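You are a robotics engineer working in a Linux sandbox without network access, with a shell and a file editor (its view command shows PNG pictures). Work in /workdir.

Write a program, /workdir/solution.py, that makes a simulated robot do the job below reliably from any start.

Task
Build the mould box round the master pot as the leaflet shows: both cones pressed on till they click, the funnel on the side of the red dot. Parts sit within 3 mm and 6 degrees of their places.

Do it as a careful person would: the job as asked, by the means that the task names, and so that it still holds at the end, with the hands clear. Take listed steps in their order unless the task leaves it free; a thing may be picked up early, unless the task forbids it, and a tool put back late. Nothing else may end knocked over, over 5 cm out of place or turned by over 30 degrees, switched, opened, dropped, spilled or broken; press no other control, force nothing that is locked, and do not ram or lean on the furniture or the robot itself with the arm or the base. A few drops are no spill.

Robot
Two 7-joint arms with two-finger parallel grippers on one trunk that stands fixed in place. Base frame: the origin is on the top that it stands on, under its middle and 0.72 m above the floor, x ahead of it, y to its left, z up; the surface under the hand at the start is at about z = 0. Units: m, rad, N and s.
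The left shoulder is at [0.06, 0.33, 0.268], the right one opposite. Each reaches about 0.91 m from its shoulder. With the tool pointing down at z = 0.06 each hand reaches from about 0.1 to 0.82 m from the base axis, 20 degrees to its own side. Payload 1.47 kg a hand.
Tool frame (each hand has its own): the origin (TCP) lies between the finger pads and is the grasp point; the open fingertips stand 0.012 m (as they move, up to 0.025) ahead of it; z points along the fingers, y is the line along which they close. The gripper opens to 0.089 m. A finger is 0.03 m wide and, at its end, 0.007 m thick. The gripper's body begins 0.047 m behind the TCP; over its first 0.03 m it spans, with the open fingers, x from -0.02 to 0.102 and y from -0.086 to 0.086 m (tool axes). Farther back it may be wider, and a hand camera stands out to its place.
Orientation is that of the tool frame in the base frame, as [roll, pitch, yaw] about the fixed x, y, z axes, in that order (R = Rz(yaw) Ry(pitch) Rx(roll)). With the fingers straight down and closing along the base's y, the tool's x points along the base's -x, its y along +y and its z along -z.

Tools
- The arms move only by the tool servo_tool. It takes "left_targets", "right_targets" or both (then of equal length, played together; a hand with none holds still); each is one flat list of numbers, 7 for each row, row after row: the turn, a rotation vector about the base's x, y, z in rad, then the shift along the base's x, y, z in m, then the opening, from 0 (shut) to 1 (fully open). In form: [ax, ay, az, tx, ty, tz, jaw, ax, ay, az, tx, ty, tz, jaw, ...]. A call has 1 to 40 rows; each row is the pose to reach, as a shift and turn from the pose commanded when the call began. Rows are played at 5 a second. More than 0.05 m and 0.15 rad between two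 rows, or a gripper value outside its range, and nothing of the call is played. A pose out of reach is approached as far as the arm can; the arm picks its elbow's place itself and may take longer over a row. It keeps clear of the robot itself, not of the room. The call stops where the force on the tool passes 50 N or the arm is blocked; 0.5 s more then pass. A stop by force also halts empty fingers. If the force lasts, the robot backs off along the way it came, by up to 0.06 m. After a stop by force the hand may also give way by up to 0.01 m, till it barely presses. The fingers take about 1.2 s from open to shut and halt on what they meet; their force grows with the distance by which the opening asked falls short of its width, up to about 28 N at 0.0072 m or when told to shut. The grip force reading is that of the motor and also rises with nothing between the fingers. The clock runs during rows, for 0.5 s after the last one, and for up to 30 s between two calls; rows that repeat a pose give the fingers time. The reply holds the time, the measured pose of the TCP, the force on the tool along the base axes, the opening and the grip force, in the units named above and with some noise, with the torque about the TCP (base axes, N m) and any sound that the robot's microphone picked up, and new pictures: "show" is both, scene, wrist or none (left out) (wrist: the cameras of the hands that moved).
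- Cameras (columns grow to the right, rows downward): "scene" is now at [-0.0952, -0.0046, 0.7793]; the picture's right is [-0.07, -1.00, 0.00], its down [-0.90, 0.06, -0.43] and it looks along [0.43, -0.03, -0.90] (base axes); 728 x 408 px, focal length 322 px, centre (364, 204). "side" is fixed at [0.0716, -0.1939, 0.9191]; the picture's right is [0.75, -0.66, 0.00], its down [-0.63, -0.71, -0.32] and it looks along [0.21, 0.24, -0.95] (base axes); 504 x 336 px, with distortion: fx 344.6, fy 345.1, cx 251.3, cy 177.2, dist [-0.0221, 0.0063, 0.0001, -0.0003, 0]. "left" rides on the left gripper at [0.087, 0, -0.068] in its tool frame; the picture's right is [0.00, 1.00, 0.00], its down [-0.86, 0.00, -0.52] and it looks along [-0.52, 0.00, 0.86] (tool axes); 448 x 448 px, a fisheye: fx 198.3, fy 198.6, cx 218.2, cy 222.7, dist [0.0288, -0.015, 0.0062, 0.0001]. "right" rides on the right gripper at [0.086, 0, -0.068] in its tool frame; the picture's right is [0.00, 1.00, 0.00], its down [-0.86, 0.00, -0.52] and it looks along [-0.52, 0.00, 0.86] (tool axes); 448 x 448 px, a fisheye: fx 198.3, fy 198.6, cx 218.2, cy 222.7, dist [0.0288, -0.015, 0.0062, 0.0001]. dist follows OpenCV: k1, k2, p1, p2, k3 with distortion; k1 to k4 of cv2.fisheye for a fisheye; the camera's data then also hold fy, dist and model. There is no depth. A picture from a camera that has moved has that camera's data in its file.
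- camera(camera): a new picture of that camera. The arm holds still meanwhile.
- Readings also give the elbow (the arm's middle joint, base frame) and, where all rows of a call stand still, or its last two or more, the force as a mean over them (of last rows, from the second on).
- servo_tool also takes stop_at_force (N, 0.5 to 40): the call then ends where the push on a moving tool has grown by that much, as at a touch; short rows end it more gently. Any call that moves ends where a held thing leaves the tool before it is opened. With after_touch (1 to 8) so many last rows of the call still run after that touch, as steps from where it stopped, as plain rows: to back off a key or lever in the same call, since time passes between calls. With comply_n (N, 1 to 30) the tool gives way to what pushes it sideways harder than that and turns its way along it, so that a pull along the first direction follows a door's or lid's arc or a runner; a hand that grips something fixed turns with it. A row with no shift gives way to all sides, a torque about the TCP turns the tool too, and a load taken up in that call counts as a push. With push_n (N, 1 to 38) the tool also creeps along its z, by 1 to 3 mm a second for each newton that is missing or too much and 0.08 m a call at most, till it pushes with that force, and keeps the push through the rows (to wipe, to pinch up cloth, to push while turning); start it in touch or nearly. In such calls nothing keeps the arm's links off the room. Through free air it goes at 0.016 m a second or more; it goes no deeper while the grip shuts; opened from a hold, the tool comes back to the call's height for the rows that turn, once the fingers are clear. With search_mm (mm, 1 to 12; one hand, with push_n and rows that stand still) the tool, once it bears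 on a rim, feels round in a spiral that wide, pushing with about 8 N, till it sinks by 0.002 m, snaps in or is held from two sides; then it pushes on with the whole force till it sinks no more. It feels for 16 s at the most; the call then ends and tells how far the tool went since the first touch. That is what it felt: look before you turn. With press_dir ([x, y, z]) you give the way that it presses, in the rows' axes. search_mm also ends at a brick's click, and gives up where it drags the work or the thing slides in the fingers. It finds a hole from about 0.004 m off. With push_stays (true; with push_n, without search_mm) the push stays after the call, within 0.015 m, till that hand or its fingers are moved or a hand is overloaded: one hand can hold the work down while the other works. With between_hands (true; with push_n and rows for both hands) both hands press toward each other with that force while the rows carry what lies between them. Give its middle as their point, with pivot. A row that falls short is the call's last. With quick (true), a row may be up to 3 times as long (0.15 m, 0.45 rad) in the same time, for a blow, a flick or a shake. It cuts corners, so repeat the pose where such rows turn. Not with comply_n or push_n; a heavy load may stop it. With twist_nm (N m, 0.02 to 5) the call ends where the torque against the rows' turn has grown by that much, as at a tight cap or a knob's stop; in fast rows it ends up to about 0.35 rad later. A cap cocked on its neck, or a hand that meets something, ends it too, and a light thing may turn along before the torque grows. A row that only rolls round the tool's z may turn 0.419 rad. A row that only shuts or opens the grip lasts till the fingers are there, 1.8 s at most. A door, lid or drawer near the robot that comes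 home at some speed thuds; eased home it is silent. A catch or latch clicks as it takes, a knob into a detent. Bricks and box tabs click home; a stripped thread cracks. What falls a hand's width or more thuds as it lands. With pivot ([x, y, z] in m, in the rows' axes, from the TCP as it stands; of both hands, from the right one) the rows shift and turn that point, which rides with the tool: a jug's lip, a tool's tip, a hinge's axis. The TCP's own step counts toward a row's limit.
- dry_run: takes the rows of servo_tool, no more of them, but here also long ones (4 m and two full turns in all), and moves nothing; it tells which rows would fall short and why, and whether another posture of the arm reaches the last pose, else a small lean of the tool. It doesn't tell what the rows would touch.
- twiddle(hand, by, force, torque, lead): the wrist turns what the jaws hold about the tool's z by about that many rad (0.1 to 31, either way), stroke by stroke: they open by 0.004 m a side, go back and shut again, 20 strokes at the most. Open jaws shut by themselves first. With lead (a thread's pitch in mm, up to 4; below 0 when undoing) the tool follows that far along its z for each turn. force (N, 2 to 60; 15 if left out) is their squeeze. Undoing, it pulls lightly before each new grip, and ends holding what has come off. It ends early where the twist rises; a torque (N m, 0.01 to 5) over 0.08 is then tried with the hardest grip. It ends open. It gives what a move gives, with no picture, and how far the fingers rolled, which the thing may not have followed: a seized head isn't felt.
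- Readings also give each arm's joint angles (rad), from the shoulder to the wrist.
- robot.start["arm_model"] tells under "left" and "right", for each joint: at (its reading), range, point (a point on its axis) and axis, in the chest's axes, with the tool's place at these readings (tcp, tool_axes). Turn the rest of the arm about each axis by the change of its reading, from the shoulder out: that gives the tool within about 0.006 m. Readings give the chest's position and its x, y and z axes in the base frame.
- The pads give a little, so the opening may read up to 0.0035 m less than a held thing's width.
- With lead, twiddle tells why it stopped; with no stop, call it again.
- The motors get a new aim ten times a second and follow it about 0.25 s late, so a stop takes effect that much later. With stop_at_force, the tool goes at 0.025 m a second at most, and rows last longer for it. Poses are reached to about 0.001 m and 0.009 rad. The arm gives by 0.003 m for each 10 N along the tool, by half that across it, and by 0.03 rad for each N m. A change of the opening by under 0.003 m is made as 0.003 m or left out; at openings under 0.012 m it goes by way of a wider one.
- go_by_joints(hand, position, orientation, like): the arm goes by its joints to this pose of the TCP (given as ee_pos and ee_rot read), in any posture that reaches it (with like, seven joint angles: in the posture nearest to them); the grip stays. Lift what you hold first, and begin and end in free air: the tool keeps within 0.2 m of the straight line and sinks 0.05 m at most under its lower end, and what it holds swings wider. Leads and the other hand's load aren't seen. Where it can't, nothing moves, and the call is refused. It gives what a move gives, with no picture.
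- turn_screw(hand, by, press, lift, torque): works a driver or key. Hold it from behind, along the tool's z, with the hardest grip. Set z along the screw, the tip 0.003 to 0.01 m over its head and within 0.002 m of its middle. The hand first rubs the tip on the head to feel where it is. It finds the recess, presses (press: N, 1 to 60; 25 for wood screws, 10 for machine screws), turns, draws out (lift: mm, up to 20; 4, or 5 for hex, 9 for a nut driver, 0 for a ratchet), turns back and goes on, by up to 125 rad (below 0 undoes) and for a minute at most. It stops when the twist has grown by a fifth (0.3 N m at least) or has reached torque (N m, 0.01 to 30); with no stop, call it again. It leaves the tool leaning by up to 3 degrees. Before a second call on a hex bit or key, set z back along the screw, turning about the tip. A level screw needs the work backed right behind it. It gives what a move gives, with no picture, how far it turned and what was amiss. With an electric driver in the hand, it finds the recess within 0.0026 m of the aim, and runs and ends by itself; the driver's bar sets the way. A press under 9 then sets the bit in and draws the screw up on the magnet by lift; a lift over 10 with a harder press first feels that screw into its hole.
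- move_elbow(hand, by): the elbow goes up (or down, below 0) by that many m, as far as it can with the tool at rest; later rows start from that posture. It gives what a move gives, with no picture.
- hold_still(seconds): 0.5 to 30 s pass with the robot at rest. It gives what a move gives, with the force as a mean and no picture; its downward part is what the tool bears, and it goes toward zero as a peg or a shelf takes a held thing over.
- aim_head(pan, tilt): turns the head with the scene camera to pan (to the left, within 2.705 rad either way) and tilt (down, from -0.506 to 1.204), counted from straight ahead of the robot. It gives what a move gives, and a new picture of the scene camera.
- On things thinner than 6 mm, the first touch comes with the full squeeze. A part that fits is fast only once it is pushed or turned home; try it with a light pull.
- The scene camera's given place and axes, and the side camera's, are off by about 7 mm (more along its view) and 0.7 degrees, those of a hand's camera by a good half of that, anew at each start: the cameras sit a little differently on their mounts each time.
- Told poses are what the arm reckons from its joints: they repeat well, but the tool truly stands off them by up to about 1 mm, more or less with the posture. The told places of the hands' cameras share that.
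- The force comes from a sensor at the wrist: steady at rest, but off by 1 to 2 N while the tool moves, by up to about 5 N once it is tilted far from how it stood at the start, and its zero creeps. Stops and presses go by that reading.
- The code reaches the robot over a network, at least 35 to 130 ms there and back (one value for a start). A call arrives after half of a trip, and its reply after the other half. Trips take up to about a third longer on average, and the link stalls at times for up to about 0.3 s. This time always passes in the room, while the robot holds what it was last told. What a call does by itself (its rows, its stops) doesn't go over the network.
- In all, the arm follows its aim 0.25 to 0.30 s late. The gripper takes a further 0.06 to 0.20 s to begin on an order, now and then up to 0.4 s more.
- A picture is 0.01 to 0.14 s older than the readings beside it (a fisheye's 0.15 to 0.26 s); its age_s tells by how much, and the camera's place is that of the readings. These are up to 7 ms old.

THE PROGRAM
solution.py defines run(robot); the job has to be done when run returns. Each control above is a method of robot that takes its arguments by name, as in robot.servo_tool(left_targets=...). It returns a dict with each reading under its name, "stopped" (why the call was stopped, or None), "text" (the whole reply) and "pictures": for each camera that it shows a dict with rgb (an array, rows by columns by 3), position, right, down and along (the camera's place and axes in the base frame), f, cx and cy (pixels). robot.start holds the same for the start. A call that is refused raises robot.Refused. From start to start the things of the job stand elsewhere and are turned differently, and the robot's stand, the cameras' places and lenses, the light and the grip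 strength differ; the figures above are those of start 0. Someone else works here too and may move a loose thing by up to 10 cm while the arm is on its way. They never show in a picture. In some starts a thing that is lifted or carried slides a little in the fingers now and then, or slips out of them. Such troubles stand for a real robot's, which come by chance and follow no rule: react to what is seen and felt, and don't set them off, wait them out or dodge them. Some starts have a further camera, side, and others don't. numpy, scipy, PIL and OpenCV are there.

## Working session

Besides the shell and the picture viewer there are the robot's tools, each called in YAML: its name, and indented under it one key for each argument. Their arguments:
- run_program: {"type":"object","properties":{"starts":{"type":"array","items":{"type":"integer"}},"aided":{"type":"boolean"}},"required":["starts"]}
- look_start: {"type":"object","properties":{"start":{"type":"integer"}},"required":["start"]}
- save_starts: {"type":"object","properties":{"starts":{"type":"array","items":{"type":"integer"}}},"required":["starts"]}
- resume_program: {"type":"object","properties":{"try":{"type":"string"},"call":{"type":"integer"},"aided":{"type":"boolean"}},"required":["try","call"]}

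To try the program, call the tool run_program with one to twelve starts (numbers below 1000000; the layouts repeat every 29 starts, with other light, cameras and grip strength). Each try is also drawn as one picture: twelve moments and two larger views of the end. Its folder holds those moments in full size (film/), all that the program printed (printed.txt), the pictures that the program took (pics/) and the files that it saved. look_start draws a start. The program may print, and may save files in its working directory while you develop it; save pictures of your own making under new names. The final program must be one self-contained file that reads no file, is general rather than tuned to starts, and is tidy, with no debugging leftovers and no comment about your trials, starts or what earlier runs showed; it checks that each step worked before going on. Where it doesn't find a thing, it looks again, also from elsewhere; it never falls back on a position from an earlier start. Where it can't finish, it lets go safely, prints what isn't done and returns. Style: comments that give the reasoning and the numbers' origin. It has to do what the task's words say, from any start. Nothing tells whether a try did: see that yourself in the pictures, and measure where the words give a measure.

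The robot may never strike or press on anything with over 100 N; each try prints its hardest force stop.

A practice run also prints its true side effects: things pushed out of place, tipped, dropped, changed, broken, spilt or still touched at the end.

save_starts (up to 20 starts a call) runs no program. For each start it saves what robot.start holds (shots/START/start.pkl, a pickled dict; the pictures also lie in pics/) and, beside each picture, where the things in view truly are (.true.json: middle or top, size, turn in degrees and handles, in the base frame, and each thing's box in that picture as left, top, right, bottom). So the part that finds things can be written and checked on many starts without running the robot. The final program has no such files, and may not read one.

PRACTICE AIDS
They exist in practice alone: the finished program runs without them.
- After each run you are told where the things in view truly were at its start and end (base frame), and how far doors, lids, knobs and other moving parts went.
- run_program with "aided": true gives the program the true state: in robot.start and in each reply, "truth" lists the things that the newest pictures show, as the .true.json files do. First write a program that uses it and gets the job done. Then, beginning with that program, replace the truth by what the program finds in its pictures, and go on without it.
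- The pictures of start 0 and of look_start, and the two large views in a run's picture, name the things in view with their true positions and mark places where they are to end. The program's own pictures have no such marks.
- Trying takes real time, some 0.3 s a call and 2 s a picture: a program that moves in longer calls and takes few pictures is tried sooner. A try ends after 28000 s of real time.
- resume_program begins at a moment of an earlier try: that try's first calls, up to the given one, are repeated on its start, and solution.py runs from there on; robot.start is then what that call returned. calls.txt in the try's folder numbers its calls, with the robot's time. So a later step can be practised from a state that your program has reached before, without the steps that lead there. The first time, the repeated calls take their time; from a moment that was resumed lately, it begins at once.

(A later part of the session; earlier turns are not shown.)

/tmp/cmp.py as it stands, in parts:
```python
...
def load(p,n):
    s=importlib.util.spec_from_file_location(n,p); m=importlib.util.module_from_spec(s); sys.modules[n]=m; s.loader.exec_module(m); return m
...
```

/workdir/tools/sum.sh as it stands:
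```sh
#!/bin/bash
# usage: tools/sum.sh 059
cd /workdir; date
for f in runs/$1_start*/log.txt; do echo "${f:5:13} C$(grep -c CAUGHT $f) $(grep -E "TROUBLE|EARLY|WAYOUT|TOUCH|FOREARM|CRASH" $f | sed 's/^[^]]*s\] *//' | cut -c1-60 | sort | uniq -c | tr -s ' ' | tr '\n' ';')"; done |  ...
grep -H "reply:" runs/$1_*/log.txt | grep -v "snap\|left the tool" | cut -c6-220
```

run_program:
  starts: [176,177,178,179,180,181,182,183,184,185,186,187]
  aided: true

```text
start 176: the program ran to its end; ended at 857 s after 626 calls; force stops 0; side effects: none; picture: runs/062_start176/film.png
truly, at the start (base frame, m): master pot middle [0.425, -0.204, 0.024], turned -12.0 degrees; long wall middle [0.207, 0.265, 0.046], turned -90.0 degrees; short wall middle [0.317, 0.265, 0.046], turned -90.0 degrees; long wall middle [0.262, 0.265, 0.046], turned -90.0 degrees; short wall middle [0.372, 0.265, 0.046], turned -90.0 degrees; pouring bridge middle [0.142, -0.195, 0.012], turned -127.0 degrees; weight pin middle [0.396, -0.11, 0.01], turned 91.0 degrees; small funnel middle [0.183, 0.017, 0.021], turned -52.0 degrees; register cone middle [0.217, -0.074, 0.007], turned -37.0 degrees; register cone middle [0.147, 0.123, 0.007], turned -149.0 degrees; mould box leaflet middle [0.574, 0.092, 0.128], turned -87.0 degrees
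truly, at the end (base frame, m): master pot middle [0.287, 0.051, 0.04], turned 28.0 degrees; long wall middle [0.243, 0.05, 0.046], turned -90.0 degrees; short wall middle [0.287, -0.003, 0.046], turned -180.0 degrees; long wall middle [0.331, 0.05, 0.046], turned -90.0 degrees; short wall middle [0.287, 0.103, 0.046], turned 0.0 degrees; pouring bridge middle [0.287, 0.05, 0.084], turned -90.0 degrees; weight pin middle [0.287, 0.051, 0.094], turned 126.0 degrees; small funnel middle [0.287, 0.014, 0.104], turned 0.0 degrees; register cone middle [0.314, 0.014, 0.026], turned -44.0 degrees; register cone middle [0.26, 0.086, 0.026], turned -41.0 degrees; spiral plate middle [0.246, -0.848, 0.013], turned -100.0 degrees
The mould box is built.
finished, real 855s

start 177: the program ran to its end; ended at 668 s after 456 calls; force stops 0; side effects: none; picture: runs/062_start177/film.png
truly, at the start (base frame, m): master pot middle [0.153, 0.091, 0.024], turned -132.0 degrees; long wall middle [0.257, 0.315, 0.046], turned -90.0 degrees; short wall middle [0.367, 0.315, 0.046], turned -90.0 degrees; long wall middle [0.312, 0.315, 0.046], turned -90.0 degrees; short wall middle [0.422, 0.315, 0.046], turned -90.0 degrees; pouring bridge middle [0.443, -0.106, 0.012], turned 123.0 degrees; weight pin middle [0.186, -0.061, 0.01], turned -152.0 degrees; small funnel middle [0.112, -0.014, 0.021], turned 117.0 degrees; register cone middle [0.093, 0.171, 0.007], turned -88.0 degrees; register cone middle [0.362, -0.037, 0.007], turned -152.0 degrees; mould box leaflet middle [0.612, 0.038, 0.128], turned -92.0 degrees
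truly, at the end (base frame, m): master pot middle [0.336, 0.1, 0.04], turned -161.0 degrees; long wall middle [0.293, 0.1, 0.046], turned -90.0 degrees; short wall middle [0.337, 0.047, 0.046], turned 0.0 degrees; long wall middle [0.381, 0.1, 0.046], turned -90.0 degrees; short wall middle [0.337, 0.153, 0.046], turned 180.0 degrees; pouring bridge middle [0.336, 0.099, 0.084], turned -90.0 degrees; weight pin middle [0.336, 0.099, 0.094], turned -157.0 degrees; small funnel middle [0.336, 0.062, 0.104], turned 51.0 degrees; register cone middle [0.31, 0.136, 0.026], turned -41.0 degrees; register cone middle [0.364, 0.064, 0.026], turned 145.0 degrees
The mould box is built.
finished, real 737s

start 178: the program ran to its end; ended at 634 s after 472 calls; force stops 0; side effects: none; picture: runs/062_start178/film.png
truly, at the start (base frame, m): master pot middle [0.45, -0.01, 0.024], turned 166.0 degrees; long wall middle [0.257, 0.265, 0.046], turned -90.0 degrees; short wall middle [0.367, 0.265, 0.046], turned -90.0 degrees; long wall middle [0.312, 0.265, 0.046], turned -90.0 degrees; short wall middle [0.422, 0.265, 0.046], turned -90.0 degrees; pouring bridge middle [0.357, -0.143, 0.012], turned 16.0 degrees; weight pin middle [0.115, -0.237, 0.01], turned -119.0 degrees; small funnel middle [0.087, -0.061, 0.021], turned 163.0 degrees; register cone middle [0.453, -0.134, 0.007], turned -30.0 degrees; register cone middle [0.493, -0.194, 0.007], turned 11.0 degrees; mould box leaflet middle [0.604, 0.153, 0.128], turned -91.0 degrees; votive mould middle [0.417, -0.49, 0.025], turned 90.0 degrees; sliding pin middle [0.327, -0.465, 0.016], turned -83.0 degrees; sliding pin middle [0.267, -0.465, 0.016], turned -91.0 degrees
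truly, at the end (base frame, m): master pot middle [0.336, 0.051, 0.04], turned 174.0 degrees; long wall middle [0.293, 0.05, 0.046], turned -90.0 degrees; short wall middle [0.337, -0.003, 0.046], turned -180.0 degrees; long wall middle [0.381, 0.051, 0.046], turned -90.0 degrees; short wall middle [0.337, 0.103, 0.046], turned 0.0 degrees; pouring bridge middle [0.338, 0.049, 0.084], turned -90.0 degrees; weight pin middle [0.337, 0.049, 0.094], turned -152.0 degrees; small funnel middle [0.338, 0.013, 0.104], turned 134.0 degrees; register cone middle [0.364, 0.014, 0.026], turned 137.0 degrees; register cone middle [0.31, 0.086, 0.026], turned 150.0 degrees
The mould box is built.
finished, real 669s

start 179: the program ran to its end; ended at 665 s after 486 calls; force stops 0; side effects: none; picture: runs/062_start179/film.png
truly, at the start (base frame, m): master pot middle [0.285, -0.229, 0.024], turned 58.0 degrees; long wall middle [0.257, 0.165, 0.046], turned -90.0 degrees; short wall middle [0.367, 0.165, 0.046], turned -90.0 degrees; long wall middle [0.312, 0.165, 0.046], turned -90.0 degrees; short wall middle [0.422, 0.165, 0.046], turned -90.0 degrees; pouring bridge middle [0.433, -0.207, 0.012], turned -92.0 degrees; weight pin middle [0.396, -0.344, 0.01], turned -2.0 degrees; small funnel middle [0.141, -0.266, 0.021], turned 56.0 degrees; register cone middle [0.323, 0.063, 0.007], turned -20.0 degrees; register cone middle [0.572, -0.225, 0.007], turned 42.0 degrees; mould box leaflet middle [0.622, 0.045, 0.128], turned -88.0 degrees; votive mould middle [0.417, -0.59, 0.025], turned 90.0 degrees; sliding pin middle [0.327, -0.565, 0.016], turned -83.0 degrees; sliding pin middle [0.327, -0.62, 0.016], turned -87.0 degrees; sliding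 pin middle [0.267, -0.565, 0.016], turned -91.0 degrees
truly, at the end (base frame, m): master pot middle [0.336, -0.05, 0.04], turned 85.0 degrees; long wall middle [0.293, -0.05, 0.046], turned -90.0 degrees; short wall middle [0.337, -0.103, 0.046], turned -180.0 degrees; long wall middle [0.381, -0.05, 0.046], turned -90.0 degrees; short wall middle [0.337, 0.003, 0.046], turned -180.0 degrees; pouring bridge middle [0.337, -0.05, 0.084], turned -90.0 degrees; weight pin middle [0.337, -0.049, 0.094], turned -142.0 degrees; small funnel middle [0.337, -0.086, 0.104], turned 97.0 degrees; register cone middle [0.364, -0.086, 0.026], turned 126.0 degrees; register cone middle [0.31, -0.014, 0.026], turned -65.0 degrees
The mould box is built.
finished, real 722s

start 180: the program ran to its end; ended at 593 s after 468 calls; force stops 0; side effects: none; picture: runs/062_start180/film.png
truly, at the start (base frame, m): master pot middle [0.182, -0.094, 0.024], turned -113.0 degrees; long wall middle [0.257, 0.315, 0.046], turned -90.0 degrees; short wall middle [0.367, 0.315, 0.046], turned -90.0 degrees; long wall middle [0.312, 0.315, 0.046], turned -90.0 degrees; short wall middle [0.422, 0.315, 0.046], turned -90.0 degrees; pouring bridge middle [0.36, -0.247, 0.012], turned -178.0 degrees; weight pin middle [0.218, 0.124, 0.01], turned 120.0 degrees; small funnel middle [0.485, 0.146, 0.021], turned -63.0 degrees; register cone middle [0.427, 0.096, 0.007], turned -25.0 degrees; register cone middle [0.456, 0.003, 0.007], turned 93.0 degrees; mould box leaflet middle [0.63, 0.181, 0.128], turned -88.0 degrees
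truly, at the end (base frame, m): master pot middle [0.337, 0.1, 0.04], turned -113.0 degrees; long wall middle [0.293, 0.1, 0.046], turned -90.0 degrees; short wall middle [0.337, 0.047, 0.046], turned 0.0 degrees; long wall middle [0.381, 0.1, 0.046], turned -90.0 degrees; short wall middle [0.337, 0.153, 0.046], turned -180.0 degrees; pouring bridge middle [0.337, 0.1, 0.084], turned -90.0 degrees; weight pin middle [0.337, 0.1, 0.094], turned 125.0 degrees; small funnel middle [0.337, 0.064, 0.104], turned -61.0 degrees; register cone middle [0.31, 0.136, 0.026], turned -20.0 degrees; register cone middle [0.364, 0.064, 0.026], turned -44.0 degrees
The mould box is built.
finished, real 671s

start 181: the program ran to its end; ended at 658 s after 517 calls; force stops 0; side effects: none; picture: runs/062_start181/film.png
truly, at the start (base frame, m): master pot middle [0.16, 0.106, 0.024], turned 171.0 degrees; long wall middle [0.207, 0.315, 0.046], turned -90.0 degrees; short wall middle [0.317, 0.315, 0.046], turned -90.0 degrees; long wall middle [0.262, 0.315, 0.046], turned -90.0 degrees; short wall middle [0.372, 0.315, 0.046], turned -90.0 degrees; pouring bridge middle [0.355, -0.123, 0.012], turned 147.0 degrees; weight pin middle [0.439, 0.21, 0.01], turned 18.0 degrees; small funnel middle [0.35, -0.019, 0.014], turned 161.0 degrees; register cone middle [0.405, 0.104, 0.007], turned -85.0 degrees; register cone middle [0.411, 0.053, 0.007], turned -161.0 degrees; mould box leaflet middle [0.581, 0.091, 0.128], turned -89.0 degrees
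truly, at the end (base frame, m): master pot middle [0.286, 0.101, 0.04], turned 151.0 degrees; long wall middle [0.243, 0.1, 0.046], turned -90.0 degrees; short wall middle [0.287, 0.047, 0.046], turned -180.0 degrees; long wall middle [0.331, 0.1, 0.046], turned -90.0 degrees; short wall middle [0.287, 0.153, 0.046], turned 0.0 degrees; pouring bridge middle [0.288, 0.1, 0.084], turned -90.0 degrees; weight pin middle [0.288, 0.1, 0.094], turned -37.0 degrees; small funnel middle [0.288, 0.064, 0.104], turned 120.0 degrees; register cone middle [0.314, 0.064, 0.026], turned -40.0 degrees; register cone middle [0.26, 0.136, 0.026], turned -48.0 degrees; spiral plate middle [0.246, -0.798, 0.013], turned -100.0 degrees
The mould box is built.
finished, real 724s

start 182: the program ran to its end; ended at 650 s after 479 calls; force stops 0; side effects: none; picture: runs/062_start182/film.png
truly, at the start (base frame, m): master pot middle [0.144, 0.098, 0.024], turned -141.0 degrees; long wall middle [0.207, 0.315, 0.046], turned -90.0 degrees; short wall middle [0.317, 0.315, 0.046], turned -90.0 degrees; long wall middle [0.262, 0.315, 0.046], turned -90.0 degrees; short wall middle [0.372, 0.315, 0.046], turned -90.0 degrees; pouring bridge middle [0.376, -0.064, 0.012], turned 149.0 degrees; weight pin middle [0.424, -0.208, 0.01], turned 1.0 degrees; small funnel middle [0.319, -0.24, 0.021], turned -158.0 degrees; register cone middle [0.214, -0.109, 0.007], turned 69.0 degrees; register cone middle [0.15, 0.161, 0.007], turned -176.0 degrees; mould box leaflet middle [0.581, 0.072, 0.128], turned -91.0 degrees; votive mould middle [0.367, -0.44, 0.025], turned 90.0 degrees; sliding pin middle [0.277, -0.415, 0.016], turned -83.0 degrees
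truly, at the end (base frame, m): master pot middle [0.287, 0.101, 0.04], turned -146.0 degrees; long wall middle [0.243, 0.1, 0.046], turned -90.0 degrees; short wall middle [0.287, 0.047, 0.046], turned 180.0 degrees; long wall middle [0.331, 0.101, 0.046], turned -90.0 degrees; short wall middle [0.287, 0.153, 0.046], turned 0.0 degrees; pouring bridge middle [0.288, 0.1, 0.084], turned -90.0 degrees; weight pin middle [0.288, 0.1, 0.094], turned -144.0 degrees; small funnel middle [0.287, 0.064, 0.104], turned -158.0 degrees; register cone middle [0.26, 0.136, 0.026], turned -43.0 degrees; register cone middle [0.314, 0.064, 0.026], turned -44.0 degrees; spiral plate middle [0.246, -0.798, 0.013], turned -100.0 degrees
The mould box is built.
finished, real 713s

start 183: the program ran to its end; ended at 631 s after 488 calls; force stops 0; side effects: none; picture: runs/062_start183/film.png
truly, at the start (base frame, m): master pot middle [0.19, -0.091, 0.024], turned -113.0 degrees; long wall middle [0.257, 0.215, 0.046], turned -90.0 degrees; short wall middle [0.367, 0.215, 0.046], turned -90.0 degrees; long wall middle [0.312, 0.215, 0.046], turned -90.0 degrees; short wall middle [0.422, 0.215, 0.046], turned -90.0 degrees; pouring bridge middle [0.386, -0.18, 0.012], turned -161.0 degrees; weight pin middle [0.166, 0.043, 0.01], turned -150.0 degrees; small funnel middle [0.479, 0.022, 0.021], turned -168.0 degrees; register cone middle [0.443, -0.293, 0.007], turned 169.0 degrees; register cone middle [0.398, -0.108, 0.007], turned -35.0 degrees; mould box leaflet middle [0.631, 0.018, 0.128], turned -89.0 degrees
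truly, at the end (base frame, m): master pot middle [0.337, 0.001, 0.04], turned -130.0 degrees; long wall middle [0.293, 0.0, 0.046], turned -90.0 degrees; short wall middle [0.337, -0.053, 0.046], turned -180.0 degrees; long wall middle [0.381, 0.0, 0.046], turned -90.0 degrees; short wall middle [0.337, 0.053, 0.046], turned -180.0 degrees; pouring bridge middle [0.338, 0.001, 0.084], turned -90.0 degrees; weight pin middle [0.338, 0.001, 0.094], turned -137.0 degrees; small funnel middle [0.337, -0.035, 0.104], turned -167.0 degrees; register cone middle [0.31, 0.036, 0.026], turned -40.0 degrees; register cone middle [0.364, -0.036, 0.026], turned 120.0 degrees
The mould box is built.
finished, real 694s

start 184: the program ran to its end; ended at 656 s after 455 calls; force stops 0; side effects: none; picture: runs/062_start184/film.png
truly, at the start (base frame, m): master pot middle [0.066, 0.172, 0.024], turned -126.0 degrees; long wall middle [0.207, 0.365, 0.046], turned -90.0 degrees; short wall middle [0.317, 0.365, 0.046], turned -90.0 degrees; long wall middle [0.262, 0.365, 0.046], turned -90.0 degrees; short wall middle [0.372, 0.365, 0.046], turned -90.0 degrees; pouring bridge middle [0.373, -0.088, 0.012], turned -27.0 degrees; weight pin middle [0.137, 0.084, 0.01], turned -100.0 degrees; small funnel middle [0.194, -0.137, 0.021], turned -44.0 degrees; register cone middle [0.381, -0.011, 0.007], turned 41.0 degrees; register cone middle [0.169, 0.13, 0.007], turned -83.0 degrees; mould box leaflet middle [0.561, 0.111, 0.128], turned -92.0 degrees
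truly, at the end (base frame, m): master pot middle [0.287, 0.15, 0.04], turned -153.0 degrees; long wall middle [0.243, 0.15, 0.046], turned 90.0 degrees; short wall middle [0.287, 0.097, 0.046], turned -180.0 degrees; long wall middle [0.331, 0.15, 0.046], turned -90.0 degrees; short wall middle [0.287, 0.203, 0.046], turned 0.0 degrees; pouring bridge middle [0.287, 0.151, 0.084], turned -90.0 degrees; weight pin middle [0.288, 0.15, 0.094], turned -155.0 degrees; small funnel middle [0.287, 0.115, 0.104], turned -88.0 degrees; register cone middle [0.26, 0.186, 0.026], turned 129.0 degrees; register cone middle [0.314, 0.114, 0.026], turned 148.0 degrees; spiral plate middle [0.246, -0.748, 0.013], turned -100.0 degrees
The mould box is built.
finished, real 710s

start 185: the program ran to its end; ended at 713 s after 513 calls; force stops 0; side effects: none; picture: runs/062_start185/film.png
truly, at the start (base frame, m): master pot middle [0.141, -0.23, 0.024], turned -54.0 degrees; long wall middle [0.257, 0.315, 0.046], turned -90.0 degrees; short wall middle [0.367, 0.315, 0.046], turned -90.0 degrees; long wall middle [0.312, 0.315, 0.046], turned -90.0 degrees; short wall middle [0.422, 0.315, 0.046], turned -90.0 degrees; pouring bridge middle [0.312, -0.243, 0.012], turned -155.0 degrees; weight pin middle [0.45, -0.026, 0.01], turned -105.0 degrees; small funnel middle [0.229, -0.041, 0.021], turned -88.0 degrees; register cone middle [0.466, 0.203, 0.007], turned -43.0 degrees; register cone middle [0.455, 0.041, 0.007], turned -171.0 degrees; mould box leaflet middle [0.607, 0.06, 0.128], turned -89.0 degrees
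truly, at the end (base frame, m): master pot middle [0.337, 0.1, 0.04], turned -24.0 degrees; long wall middle [0.293, 0.1, 0.046], turned -90.0 degrees; short wall middle [0.337, 0.047, 0.046], turned 0.0 degrees; long wall middle [0.381, 0.1, 0.046], turned -90.0 degrees; short wall middle [0.337, 0.153, 0.046], turned 180.0 degrees; pouring bridge middle [0.337, 0.101, 0.084], turned -90.0 degrees; weight pin middle [0.337, 0.101, 0.094], turned 144.0 degrees; small funnel middle [0.338, 0.064, 0.104], turned -49.0 degrees; register cone middle [0.31, 0.136, 0.026], turned -73.0 degrees; register cone middle [0.364, 0.064, 0.026], turned -56.0 degrees
The mould box is built.
finished, real 784s

start 186: the program ran to its end; ended at 28 s after 10 calls; force stops 0; side effects: none; picture: runs/062_start186/film.png
truly, at the start (base frame, m): master pot middle [0.19, 0.052, 0.024], turned -132.0 degrees; long wall middle [0.257, 0.265, 0.046], turned -90.0 degrees; short wall middle [0.367, 0.265, 0.046], turned -90.0 degrees; long wall middle [0.312, 0.265, 0.046], turned -90.0 degrees; short wall middle [0.422, 0.265, 0.046], turned -90.0 degrees; pouring bridge middle [0.213, -0.187, 0.012], turned -92.0 degrees; weight pin middle [0.402, -0.104, 0.01], turned -55.0 degrees; small funnel middle [0.423, -0.258, 0.021], turned -112.0 degrees; register cone middle [0.497, -0.075, 0.007], turned 76.0 degrees; register cone middle [0.484, 0.007, 0.007], turned -174.0 degrees; mould box leaflet middle [0.626, 0.061, 0.128], turned -91.0 degrees; votive mould middle [0.417, -0.49, 0.025], turned 90.0 degrees; sliding pin middle [0.327, -0.465, 0.016], turned -83.0 degrees
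truly, at the end (base frame, m): master pot middle [0.19, 0.052, 0.024], turned -132.0 degrees; long wall middle [0.257, 0.265, 0.046], turned -90.0 degrees; short wall middle [0.367, 0.265, 0.046], turned -90.0 degrees; long wall middle [0.312, 0.265, 0.046], turned -90.0 degrees; short wall middle [0.422, 0.265, 0.046], turned -90.0 degrees; pouring bridge middle [0.213, -0.187, 0.012], turned -92.0 degrees; weight pin middle [0.402, -0.104, 0.01], turned -55.0 degrees; small funnel middle [0.423, -0.258, 0.021], turned -112.0 degrees; register cone middle [0.497, -0.075, 0.007], turned 76.0 degrees; register cone middle [0.484, 0.007, 0.007], turned -174.0 degrees
Stopped at go_by_joints was refused (it found no way there; nothing moved).
Not in place: the first cone, the second cone, the pot, the first long wall, the second long wall, the first short wall, the second short wall, the bridge, the weight pin, the funnel.
finished, real 23s

start 187: the program ran to its end; ended at 603 s after 457 calls; force stops 0; side effects: none; picture: runs/062_start187/film.png
truly, at the start (base frame, m): master pot middle [0.12, -0.076, 0.024], turned -90.0 degrees; long wall middle [0.257, 0.165, 0.046], turned -90.0 degrees; short wall middle [0.367, 0.165, 0.046], turned -90.0 degrees; long wall middle [0.312, 0.165, 0.046], turned -90.0 degrees; short wall middle [0.422, 0.165, 0.046], turned -90.0 degrees; pouring bridge middle [0.397, -0.221, 0.012], turned -11.0 degrees; weight pin middle [0.462, -0.159, 0.01], turned -112.0 degrees; small funnel middle [0.498, -0.379, 0.021], turned -149.0 degrees; register cone middle [0.208, -0.141, 0.007], turned 101.0 degrees; register cone middle [0.425, -0.082, 0.007], turned -70.0 degrees; mould box leaflet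 middle [0.606, -0.038, 0.128], turned -89.0 degrees; sliding pin middle [0.327, -0.565, 0.016], turned -83.0 degrees; votive mould middle [0.417, -0.59, 0.025], turned 90.0 degrees; sliding pin middle [0.267, -0.565, 0.016], turned -91.0 degrees
truly, at the end (base frame, m): master pot middle [0.337, -0.05, 0.04], turned -121.0 degrees; long wall middle [0.293, -0.05, 0.046], turned -90.0 degrees; short wall middle [0.337, -0.103, 0.046], turned -180.0 degrees; long wall middle [0.381, -0.049, 0.046], turned -90.0 degrees; short wall middle [0.337, 0.003, 0.046], turned -180.0 degrees; pouring bridge middle [0.338, -0.05, 0.084], turned -90.0 degrees; weight pin middle [0.338, -0.049, 0.094], turned -21.0 degrees; small funnel middle [0.338, -0.085, 0.104], turned -95.0 degrees; register cone middle [0.31, -0.014, 0.026], turned -46.0 degrees; register cone middle [0.364, -0.086, 0.026], turned -31.0 degrees
The mould box is built.
finished, real 660s
```

```bash
cd /workdir && tools/sum.sh 062; cat runs/062_start186/log.txt | cut -c1-300; cut -c1-420 runs/062_start186/calls.txt
```

```text
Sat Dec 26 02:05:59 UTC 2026
062_start176/ C2  2 TROUBLE it has shifted in the fingers; 1 TROUBLE it slipped;
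062_start177/ C1 
062_start178/ C1 
062_start179/ C1 
062_start180/ C0 
062_start181/ C1  1 TROUBLE it is not seen in its place;
062_start182/ C5 
062_start183/ C2 
062_start184/ C0 
062_start185/ C3  1 TROUBLE it slipped;
062_start186/ C0 
062_start187/ C0 
062_start179/log.txt:[440 593s]    reply: None {'left hand out of reach, approached as far as the arm can': 'row 1'}
[4 11s] park left [-0.017 -0.613  0.009  2.295  0.007  1.459 -0.012]
[8 24s] park right [ 0.183 -0.614 -0.129  2.292 -0.073  1.464  0.084]
[9 28s] SPENT {'servo_tool': 16, 'n_servo_tool': 5, 'go_by_joints': 6, 'n_go_by_joints': 3, 'dry_run': 1, 'n_dry_run': 2} cpu 1 real 23
1 1.2 s servo_tool
2 1.5 s dry_run
3 9.2 s servo_tool
4 10.8 s servo_tool
5 14.4 s go_by_joints
6 14.6 s dry_run
7 22.6 s servo_tool
8 24.2 s servo_tool
9 28.0 s go_by_joints
```

View /workdir/runs/062_start186/film.png

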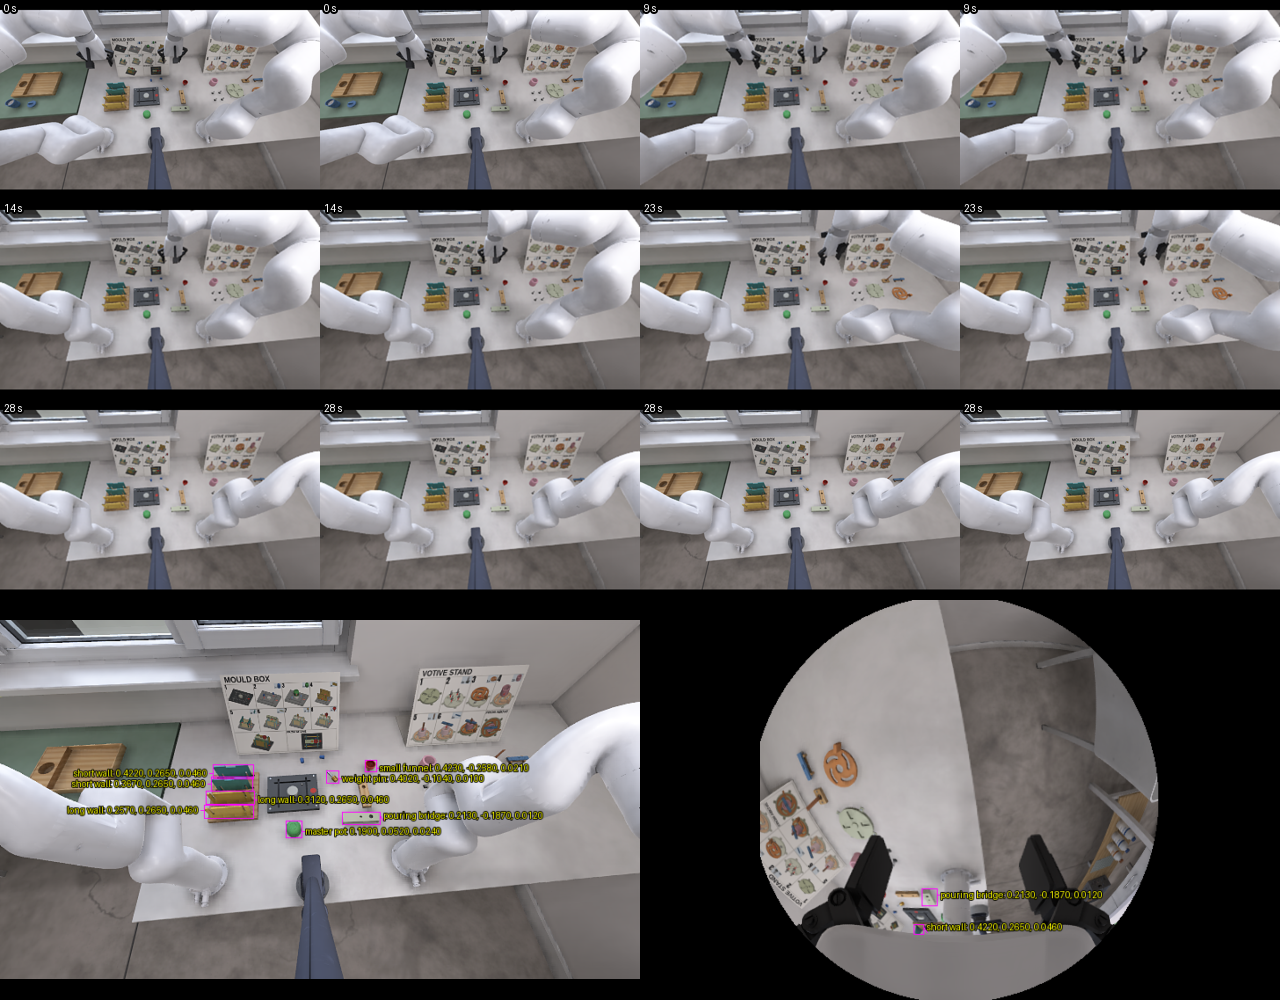

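save_starts:
  starts: [186]

```text
shots/186: start.pkl, pics/000_scene.true.json, pics/000_right.true.json, pics/000_left.true.json, pics/000_side.true.json
```

```bash
cd /workdir && ls shots | tr '\n' ' '; cat src/z_debug.py | sed -n 1,170p
```

```text
0 1 10 11 12 13 14 15 16 17 18 186 19 2 20 21 22 23 24 25 26 27 28 29 3 30 31 32 33 34 35 36 37 38 39 4 5 6 7 8 9 

# =========================================================================== development only
import os, pickle, time
NAMES = {v: k for k, v in list(globals().items()) if isinstance(v, Shape)}
DEV = dict(calls=0, truth={}, tiles=[], t0=time.time(), link=None, sheet=0)
TRUE_NAMES = {"register cone": CONE, "master pot": POT, "weight pin": PIN, "small funnel": FUNNEL,
              "pouring bridge": BRIDGE, "long wall": LONG_WALL, "short wall": SHORT_WALL}
np.set_printoptions(suppress=True, linewidth=200)


def trace(*words):
    link = DEV["link"]
    with open("log.txt", "a") as file:
        print(f"[{DEV['calls']} {link.readings['time_s'] if link else 0:.0f}s]", *words, file=file)


def show(pose):
    if pose is None:
        return "None"
    if pose[2, 2] < 0.3 and abs(pose[2, 1]) < 0.3:
        return f"{np.round(pose[:3, 3] * 1000).astype(int)} h{wrap(azimuth(pose[:3, 1]) + np.pi / 2) / DEG:.0f} t{np.arctan2(pose[2, 0], -pose[2, 2]) / DEG:.0f}"
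    if abs(pose[2, 1]) >= 0.3:
        return f"{np.round(pose[:3, 3] * 1000).astype(int)} x{np.round(pose[:3, 0], 2)} z{np.round(pose[:3, 2], 2)}"
    return f"{np.round(pose[:3, 3] * 1000, 1)} yaw{azimuth(pose[:3, 0]) / DEG:.1f} lean{lean_of(pose) / DEG:.1f}"


def trace_call(link, control, arguments, reply):
    DEV["link"] = link
    DEV["calls"] += 1
    if control == "dry_run" and "every row" not in reply["text"]:
        trace("   dry:", reply["text"][:150])
    if control != "dry_run":
        watch_forearm(link, reply)
    if "truth" in reply and reply.get("pictures"):
        DEV["truth"] = reply["truth"]
    extra = {k: v for k, v in reply.items() if not k.startswith(("left_", "right_")) and k not in
             ("stopped", "text", "time_s", "pictures", "chest position", "chest axes", "head pan, tilt", "truth", "taken")}
    extra = {k: v for k, v in extra.items() if "allow a turn" not in k and "stopped in row" not in k and " so far" not in k}
    if control in ("servo_tool", "go_by_joints", "move_elbow") and (extra or (reply["stopped"] and "as much as was asked" not in reply["stopped"])):
        trace("   reply:", reply["stopped"], extra)


def watch_forearm(link, reply):
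    builder = DEV.get("builder")
    if not builder or "left_joint angles" not in reply:
        return
    things = [thing for thing in builder.bench.things() if thing[0] is not COLUMN]
    for arm in builder.arms:
        _, bend, roll = arm.wrist_joints
        forearm = arm.pose @ spot(z=-WRIST_BEHIND, yaw=roll) @ frame((-WRIST_LINK, 0, 0), (0, bend, 0))
        gap = builder.bench.gaps(forearm, FOREARM_BOXES, things)
        if gap.min() < AMPLE:
            trace("   FOREARM", arm.name, np.round(gap * 1000), np.round(forearm[:3, 3] * 1000), arm.reading("joint angles"))


def true_of(shape, point):
    truth = DEV["truth"]
    things = truth.get("things", []) if isinstance(truth, dict) else truth
    things = [t for t in things if TRUE_NAMES.get(t["name"]) is shape]
    return min(things, key=lambda t: norm(t["centre"] - point), default=None)


def trace_view(hands, view):
    words = []
    for thing in hands.bench.loose:
        if thing.shape in WALLS and thing.grade == SURE and lean_of(thing.pose) < 0.05:
            continue
        middle = carry(thing.pose, thing.shape.middle)
        true = true_of(thing.shape, middle)
        error = f" e{np.round((middle - true['centre']) * 1000).astype(int)}" if true and thing.grade else ""
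        yaw = azimuth(thing.pose[:3, 2 if lies(thing.pose) else 0]) / DEG
        words.append(f"{NAMES[thing.shape]}{np.round(middle[:2] * 1000).astype(int)} l{lean_of(thing.pose) / DEG:.0f} y{yaw:.0f} g{thing.grade}{error}")
    trace("map", " | ".join(w for w in words if w not in DEV.get("words", ())), "; all:", "".join(sorted(w[0] for w in words)))
    DEV["words"] = words


def trace_fit(name, fit):
    trace(f"   fit {name}: x {np.round(fit.x * 1000, 1)} swell {fit.swell:.1f} merit {fit.merit:.2f} n {fit.count}")
    things = fit.layout(fit.x)
    if name in ("sure", "plate"):
        return
    for view in {id(m[0]): m[0] for m in fit.matches}.values():
        image = np.clip(view.rgb, 0, 255).astype(np.uint8)[..., ::-1]
        matches = [m for m in fit.matches if m[0] is view]
        model = np.vstack([view.pixels(carry(things[m[1]][1], m[2])) for m in matches])
        low = np.maximum(model.min(0) - 22, 0).astype(int)
        high = np.minimum(model.max(0) + 22, view.size).astype(int)
        if (high <= low).any():
            continue
        scale = 330 / max(high - low)
        image = cv2.resize(image[low[1]:high[1], low[0]:high[0]], None, fx=scale, fy=scale, interpolation=cv2.INTER_CUBIC)
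        found = np.vstack([m[3][m[5]] for m in matches])
        for points, colour in ((found, (0, 255, 0)), (model, (255, 0, 255))):
            for point in np.round((points - low + 0.5) * scale - 0.5).astype(int):
                cv2.circle(image, tuple(int(v) for v in point), 1 if scale > 3 else 0, colour, -1)
        tile = np.zeros((332, 332, 3), np.uint8)
        tile[:image.shape[0], :image.shape[1]] = image
        cv2.putText(tile, f"{DEV['calls']} {name} {fit.merit:.2f}", (3, 15), 0, 0.5, (0, 255, 255), 1)
        cv2.imwrite(f"fit_{DEV['calls']:04d}_{len(DEV['tiles']):03d}_{name}.jpg", tile, [1, 92])
        DEV["tiles"].append(name)


class _Saver(pickle.Pickler):
    def persistent_id(self, thing):
        return NAMES[thing] if isinstance(thing, Shape) else None


class _Loader(pickle.Unpickler):
    def persistent_load(self, name):
        return globals()[name]


def checkpoint(builder, name):
    bench, DEV["builder"] = builder.bench, builder
    state = dict(bench={k: v for k, v in vars(bench).items() if k != "loose"}, loose=[vars(t) for t in bench.loose],
                 arms=[{k: v for k, v in vars(arm).items() if k not in ("link", "load")} for arm in builder.arms], calls=DEV["calls"])
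    with open(f"state_{name}.pkl", "wb") as file:
        _Saver(file).dump(state)
    trace(f"CHECKPOINT {name} real {time.time() - DEV['t0']:.0f}s")


def restore(builder, path):
    state = _Loader(open(path, "rb")).load()
    vars(builder.bench).update(state["bench"])
    builder.bench.loose = [Loose(**t) for t in state["loose"]]
    for arm, values in zip(builder.arms, state["arms"]):
        vars(arm).update(values)
    DEV["calls"], DEV["link"], DEV["builder"] = state["calls"], builder.link, builder


def guarded(function):
    import traceback, collections
    spent = collections.Counter()

    class Timed:
        def __init__(self, robot):
            self.robot = robot

        def __getattr__(self, name):
            thing = getattr(self.robot, name)
            if name in ("start", "Refused"):
                return thing

            def call(**arguments):
                t = time.time()
                try:
                    return thing(**arguments)
                finally:
                    spent[name] += time.time() - t
                    spent["n_" + name] += 1
            return call

    def run(robot):
        try:
            function(Timed(robot))
            print(f"finished, real {time.time() - DEV['t0']:.0f}s")
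        except Exception:
            trace("CRASH", traceback.format_exc())
            print(''.join(traceback.format_exc().splitlines(True)[-4:]))
        trace("SPENT", {k: round(v) for k, v in spent.items()}, f"cpu {time.process_time():.0f} real {time.time() - DEV['t0']:.0f}")
    return run


def trace_look(arm):
    with open("looks.pkl", "ab") as file:
        _Saver(file).dump(dict(calls=DEV["calls"] + 1, name=arm.name, tool=arm.pose, mount=arm.mount, opening=arm.opening, load=arm.load and tuple(arm.load)))
```

```bash
cd /workdir && cat > /tmp/st.py <<'E'
import pickle,glob,numpy as np
np.set_printoptions(suppress=True,linewidth=200,precision=3)
for n in sorted(int(p.split('/')[1]) for p in glob.glob('shots/*')):
    s=pickle.load(open(f'shots/{n}/start.pkl','rb'))
    print(n,np.array(s['left_ee_pos']),np.array(s['left_joint angles']),np.array(s['right_ee_pos']),np.array(s['right_joint angles']))
print([ (j['range']) for j in s['arm_model']['left']['joints']] if 'joints' in s['arm_model']['left'] else s['arm_model']['left'])
E
python /tmp/st.py; grep -l "refused (" runs/0[3-6]*/log.txt runs/0[3-6]*/printed.txt 2>/dev/null
```

```text
0 [0.374 0.117 0.304] [ 1.052 -0.368 -0.384  2.161 -0.141  1.328 -2.416] [ 0.439 -0.147  0.293] [ 1.452 -0.325 -0.876  2.053 -0.258  1.311 -2.471]
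1 [0.339 0.516 0.353] [-0.897 -0.496  0.229  2.135  0.11   1.492  2.438] [0.463 0.013 0.251] [ 0.504  0.187  0.22   1.752 -0.042  1.208 -2.407]
2 [0.393 0.244 0.307] [ 0.623 -0.485 -0.295  2.251 -0.14   1.358 -2.752] [ 0.374 -0.115  0.319] [ 0.831 -0.339 -0.192  2.114 -0.066  1.363 -2.48 ]
3 [0.33  0.446 0.353] [-0.85  -0.66   0.297  2.229  0.18   1.553  2.525] [0.39  0.042 0.333] [ 0.777  0.063  0.072  1.667 -0.007  1.414 -2.293]
4 [0.396 0.239 0.311] [ 0.627 -0.469 -0.29   2.229 -0.133  1.368 -2.749] [ 0.379 -0.1    0.351] [ 0.902 -0.297 -0.232  1.983 -0.068  1.45  -2.454]
5 [0.383 0.082 0.328] [ 0.782 -0.246 -0.112  2.007 -0.028  1.379 -2.463] [ 0.55  -0.33   0.216] [ 1.84  -0.784 -1.497  1.929 -0.801  1.37  -2.567]
6 [0.432 0.403 0.327] [-0.902 -0.417  0.574  2.091  0.225  1.412  2.737] [0.39  0.037 0.317] [ 0.754  0.047  0.086  1.731 -0.003  1.363 -2.3  ]
7 [0.36  0.406 0.339] [-0.627 -0.602  0.272  2.241  0.154  1.487  2.726] [0.383 0.077 0.34 ] [ 0.812  0.147  0.096  1.543 -0.014  1.452 -2.234]
8 [0.374 0.273 0.307] [ 1.117 -0.756 -0.661  2.293 -0.436  1.496 -2.506] [ 0.39  -0.028  0.338] [ 0.784 -0.106 -0.04   1.843 -0.003  1.405 -2.396]
9 [0.396 0.241 0.298] [ 0.628 -0.473 -0.298  2.267 -0.138  1.332 -2.747] [ 0.436 -0.155  0.26 ] [ 1.454 -0.351 -0.906  2.155 -0.291  1.22  -2.461]
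10 [0.334 0.389 0.349] [-0.77  -0.735  0.358  2.265  0.237  1.578  2.642] [0.463 0.018 0.332] [ 0.56   0.19   0.173  1.513 -0.031  1.44  -2.409]
11 [0.404 0.349 0.296] [ 1.127 -0.805 -0.84   2.241 -0.569  1.518 -2.635] [ 0.517 -0.02   0.245] [ 0.216  0.29   0.44   1.653 -0.131  1.225 -2.457]
12 [0.385 0.256 0.296] [ 1.395 -0.848 -0.812  2.271 -0.578  1.541 -2.335] [ 0.538 -0.08   0.275] [-0.007  0.243  0.557  1.644 -0.133  1.293 -2.569]
13 [0.372 0.122 0.327] [ 1.063 -0.386 -0.387  2.107 -0.147  1.396 -2.414] [ 0.341 -0.195  0.354] [ 1.045 -0.632 -0.41   2.185 -0.237  1.548 -2.424]
14 [0.454 0.09  0.255] [ 0.464 -0.045  0.08   2.012  0.003  1.173 -2.597] [ 0.366 -0.283  0.341] [ 1.243 -0.852 -0.681  2.204 -0.496  1.651 -2.433]
15 [0.414 0.488 0.286] [-1.194 -0.4    0.658  2.176  0.248  1.297  2.499] [0.386 0.067 0.33 ] [ 0.81   0.12   0.08   1.604 -0.009  1.417 -2.25 ]
16 [0.468 0.421 0.244] [-1.    -0.248  0.721  2.189  0.178  1.147  2.775] [ 0.456 -0.079  0.248] [ 0.48  -0.016  0.084  1.998  0.002  1.159 -2.578]
17 [0.408 0.493 0.257] [-1.094 -0.367  0.578  2.26   0.216  1.204  2.517] [0.462 0.008 0.305] [ 0.524  0.164  0.194  1.623 -0.033  1.36  -2.419]
18 [0.375 0.327 0.334] [ 1.049 -0.803 -0.677  2.213 -0.468  1.604 -2.616] [ 0.499 -0.059  0.353] [ 0.129  0.152  0.471  1.515 -0.07   1.489 -2.539]
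19 [0.436 0.464 0.353] [-0.951 -0.309  0.508  1.953  0.15   1.463  2.66 ] [ 0.387 -0.061  0.302] [ 0.661 -0.19   0.024  2.03   0.003  1.3   -2.457]
20 [0.362 0.289 0.32 ] [ 1.37  -0.988 -0.744  2.26  -0.606  1.695 -2.325] [ 0.456 -0.079  0.245] [ 0.466 -0.014  0.098  2.007  0.002  1.148 -2.578]
21 [0.413 0.434 0.251] [-0.539 -0.368  0.223  2.334  0.087  1.169  2.779] [ 0.461 -0.036  0.255] [ 0.415  0.077  0.223  1.874 -0.017  1.192 -2.496]
22 [0.489 0.111 0.25 ] [ 0.321  0.028  0.152  1.944 -0.005  1.169 -2.667] [ 0.35  -0.176  0.334] [ 1.072 -0.579 -0.429  2.21  -0.23   1.47  -2.412]
23 [0.388 0.518 0.292] [-0.641 -0.34   0.101  2.197  0.037  1.283  2.588] [0.388 0.054 0.323] [ 0.787  0.089  0.079  1.665 -0.002  1.388 -2.274]
24 [0.434 0.16  0.261] [ 0.686 -0.222 -0.239  2.173 -0.056  1.185 -2.667] [ 0.417 -0.2    0.269] [ 1.4   -0.548 -0.867  2.232 -0.422  1.309 -2.416]
25 [0.352 0.171 0.35 ] [ 1.077 -0.55  -0.421  2.145 -0.215  1.508 -2.414] [ 0.377 -0.106  0.329] [ 0.84  -0.314 -0.188  2.063 -0.061  1.388 -2.471]
26 [0.453 0.221 0.258] [ 1.389 -0.435 -0.97   2.176 -0.375  1.244 -2.55 ] [ 0.376 -0.108  0.349] [ 0.859 -0.318 -0.204  2.011 -0.065  1.443 -2.47 ]
27 [0.406 0.477 0.269] [-0.595 -0.344  0.169  2.264  0.061  1.218  2.686] [0.39  0.04  0.331] [ 0.766  0.056  0.079  1.681 -0.003  1.405 -2.295]
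28 [0.451 0.456 0.252] [-0.99  -0.264  0.621  2.192  0.166  1.169  2.693] [0.521 0.002 0.283] [ 0.307  0.335  0.391  1.48  -0.129  1.351 -2.436]
29 [0.442 0.139 0.287] [ 0.702 -0.176 -0.218  2.058 -0.037  1.258 -2.641] [ 0.358 -0.16   0.335] [ 1.035 -0.508 -0.391  2.169 -0.188  1.449 -2.431]
30 [0.404 0.486 0.317] [-0.583 -0.347  0.131  2.131  0.047  1.356  2.676] [0.463 0.008 0.244] [ 0.503  0.18   0.213  1.778 -0.04   1.187 -2.414]
31 [0.389 0.25  0.3  ] [ 0.616 -0.508 -0.3    2.286 -0.148  1.346 -2.758] [ 0.446 -0.122  0.255] [ 0.73  -0.122 -0.223  2.093 -0.03   1.168 -2.623]
32 [0.37  0.511 0.316] [-0.661 -0.41   0.108  2.187  0.045  1.361  2.569] [0.388 0.056 0.323] [ 0.789  0.093  0.082  1.658 -0.007  1.391 -2.269]
33 [0.404 0.226 0.27 ] [ 1.415 -0.695 -0.874  2.274 -0.525  1.388 -2.361] [ 0.375 -0.114  0.317] [ 0.979 -0.349 -0.318  2.115 -0.11   1.361 -2.44 ]
34 [0.373 0.119 0.325] [ 0.852 -0.358 -0.216  2.112 -0.075  1.377 -2.48 ] [ 0.665 -0.329  0.217] [ 0.656  0.665 -0.942  1.414  0.539  1.333  2.831]
35 [0.411 0.492 0.27 ] [-0.871 -0.33   0.387  2.227  0.131  1.225  2.595] [0.391 0.03  0.311] [ 0.742  0.033  0.087  1.763 -0.003  1.347 -2.311]
36 [0.383 0.406 0.297] [-0.752 -0.56   0.408  2.309  0.218  1.358  2.697] [0.462 0.014 0.29 ] [ 0.515  0.178  0.211  1.651 -0.037  1.319 -2.409]
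37 [0.468 0.438 0.281] [-1.131 -0.274  0.784  2.082  0.202  1.262  2.714] [ 0.489 -0.083  0.345] [ 0.295  0.061  0.237  1.634 -0.014  1.447 -2.609]
38 [0.413 0.209 0.297] [ 0.663 -0.372 -0.281  2.196 -0.105  1.309 -2.716] [ 0.374 -0.116  0.319] [ 0.901 -0.349 -0.253  2.117 -0.087  1.365 -2.463]
39 [0.438 0.486 0.274] [-1.384 -0.375  0.864  2.142  0.298  1.264  2.496] [0.496 0.003 0.336] [ 0.354  0.267  0.365  1.415 -0.096  1.477 -2.426]
186 [0.384 0.259 0.313] [ 0.602 -0.534 -0.298  2.267 -0.152  1.389 -2.772] [ 0.445 -0.129  0.255] [ 0.73  -0.138 -0.234  2.11  -0.035  1.166 -2.63 ]
{'at': [0.60144, -0.53372, -0.29793, 2.26771, -0.15237, 1.38998, -2.77158], 'range': [[-3.05433, 3.05433], [-2.02458, 2.05949], [-3.05433, 3.05433], [-0.05236, 3.15905], [-3.05433, 3.05433], [-1.65806, 3.10669], [-3.05433, 3.05433]], 'point': [[0.06, 0.33, 0.0], [0.06, 0.33, 0.0], [-0.0629, 0.4143, 0.2523], [-0.0186, 0.4026, 0.2778], [0.3126, 0.2866, 0.2916], [0.3126, 0.2866, 0.2916], [0.3834, 0.259, 0.1947]], 'axis': [[0.0, 0.0, -1.0], [0.5658, 0.8245, 0.0], [0.4195, -0.2879, -0.8609], [0.3325, 0.9312, -0.1494], [-0.917, 0.3562, 0.1797], [0.3621, 0.9321, -0.0001], [-0.0001, 0.0002, 1.0]], 'slides': [False, False, False, False, False, False, False], 'tcp': [0.3835, 0.259, 0.0449], 'tool_axes': [[-1.0, 0.0004, -0.0001], [0.0004, 1.0, -0.0002], [0.0001, -0.0002, -1.0]]}
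runs/062_start186/printed.txt
```

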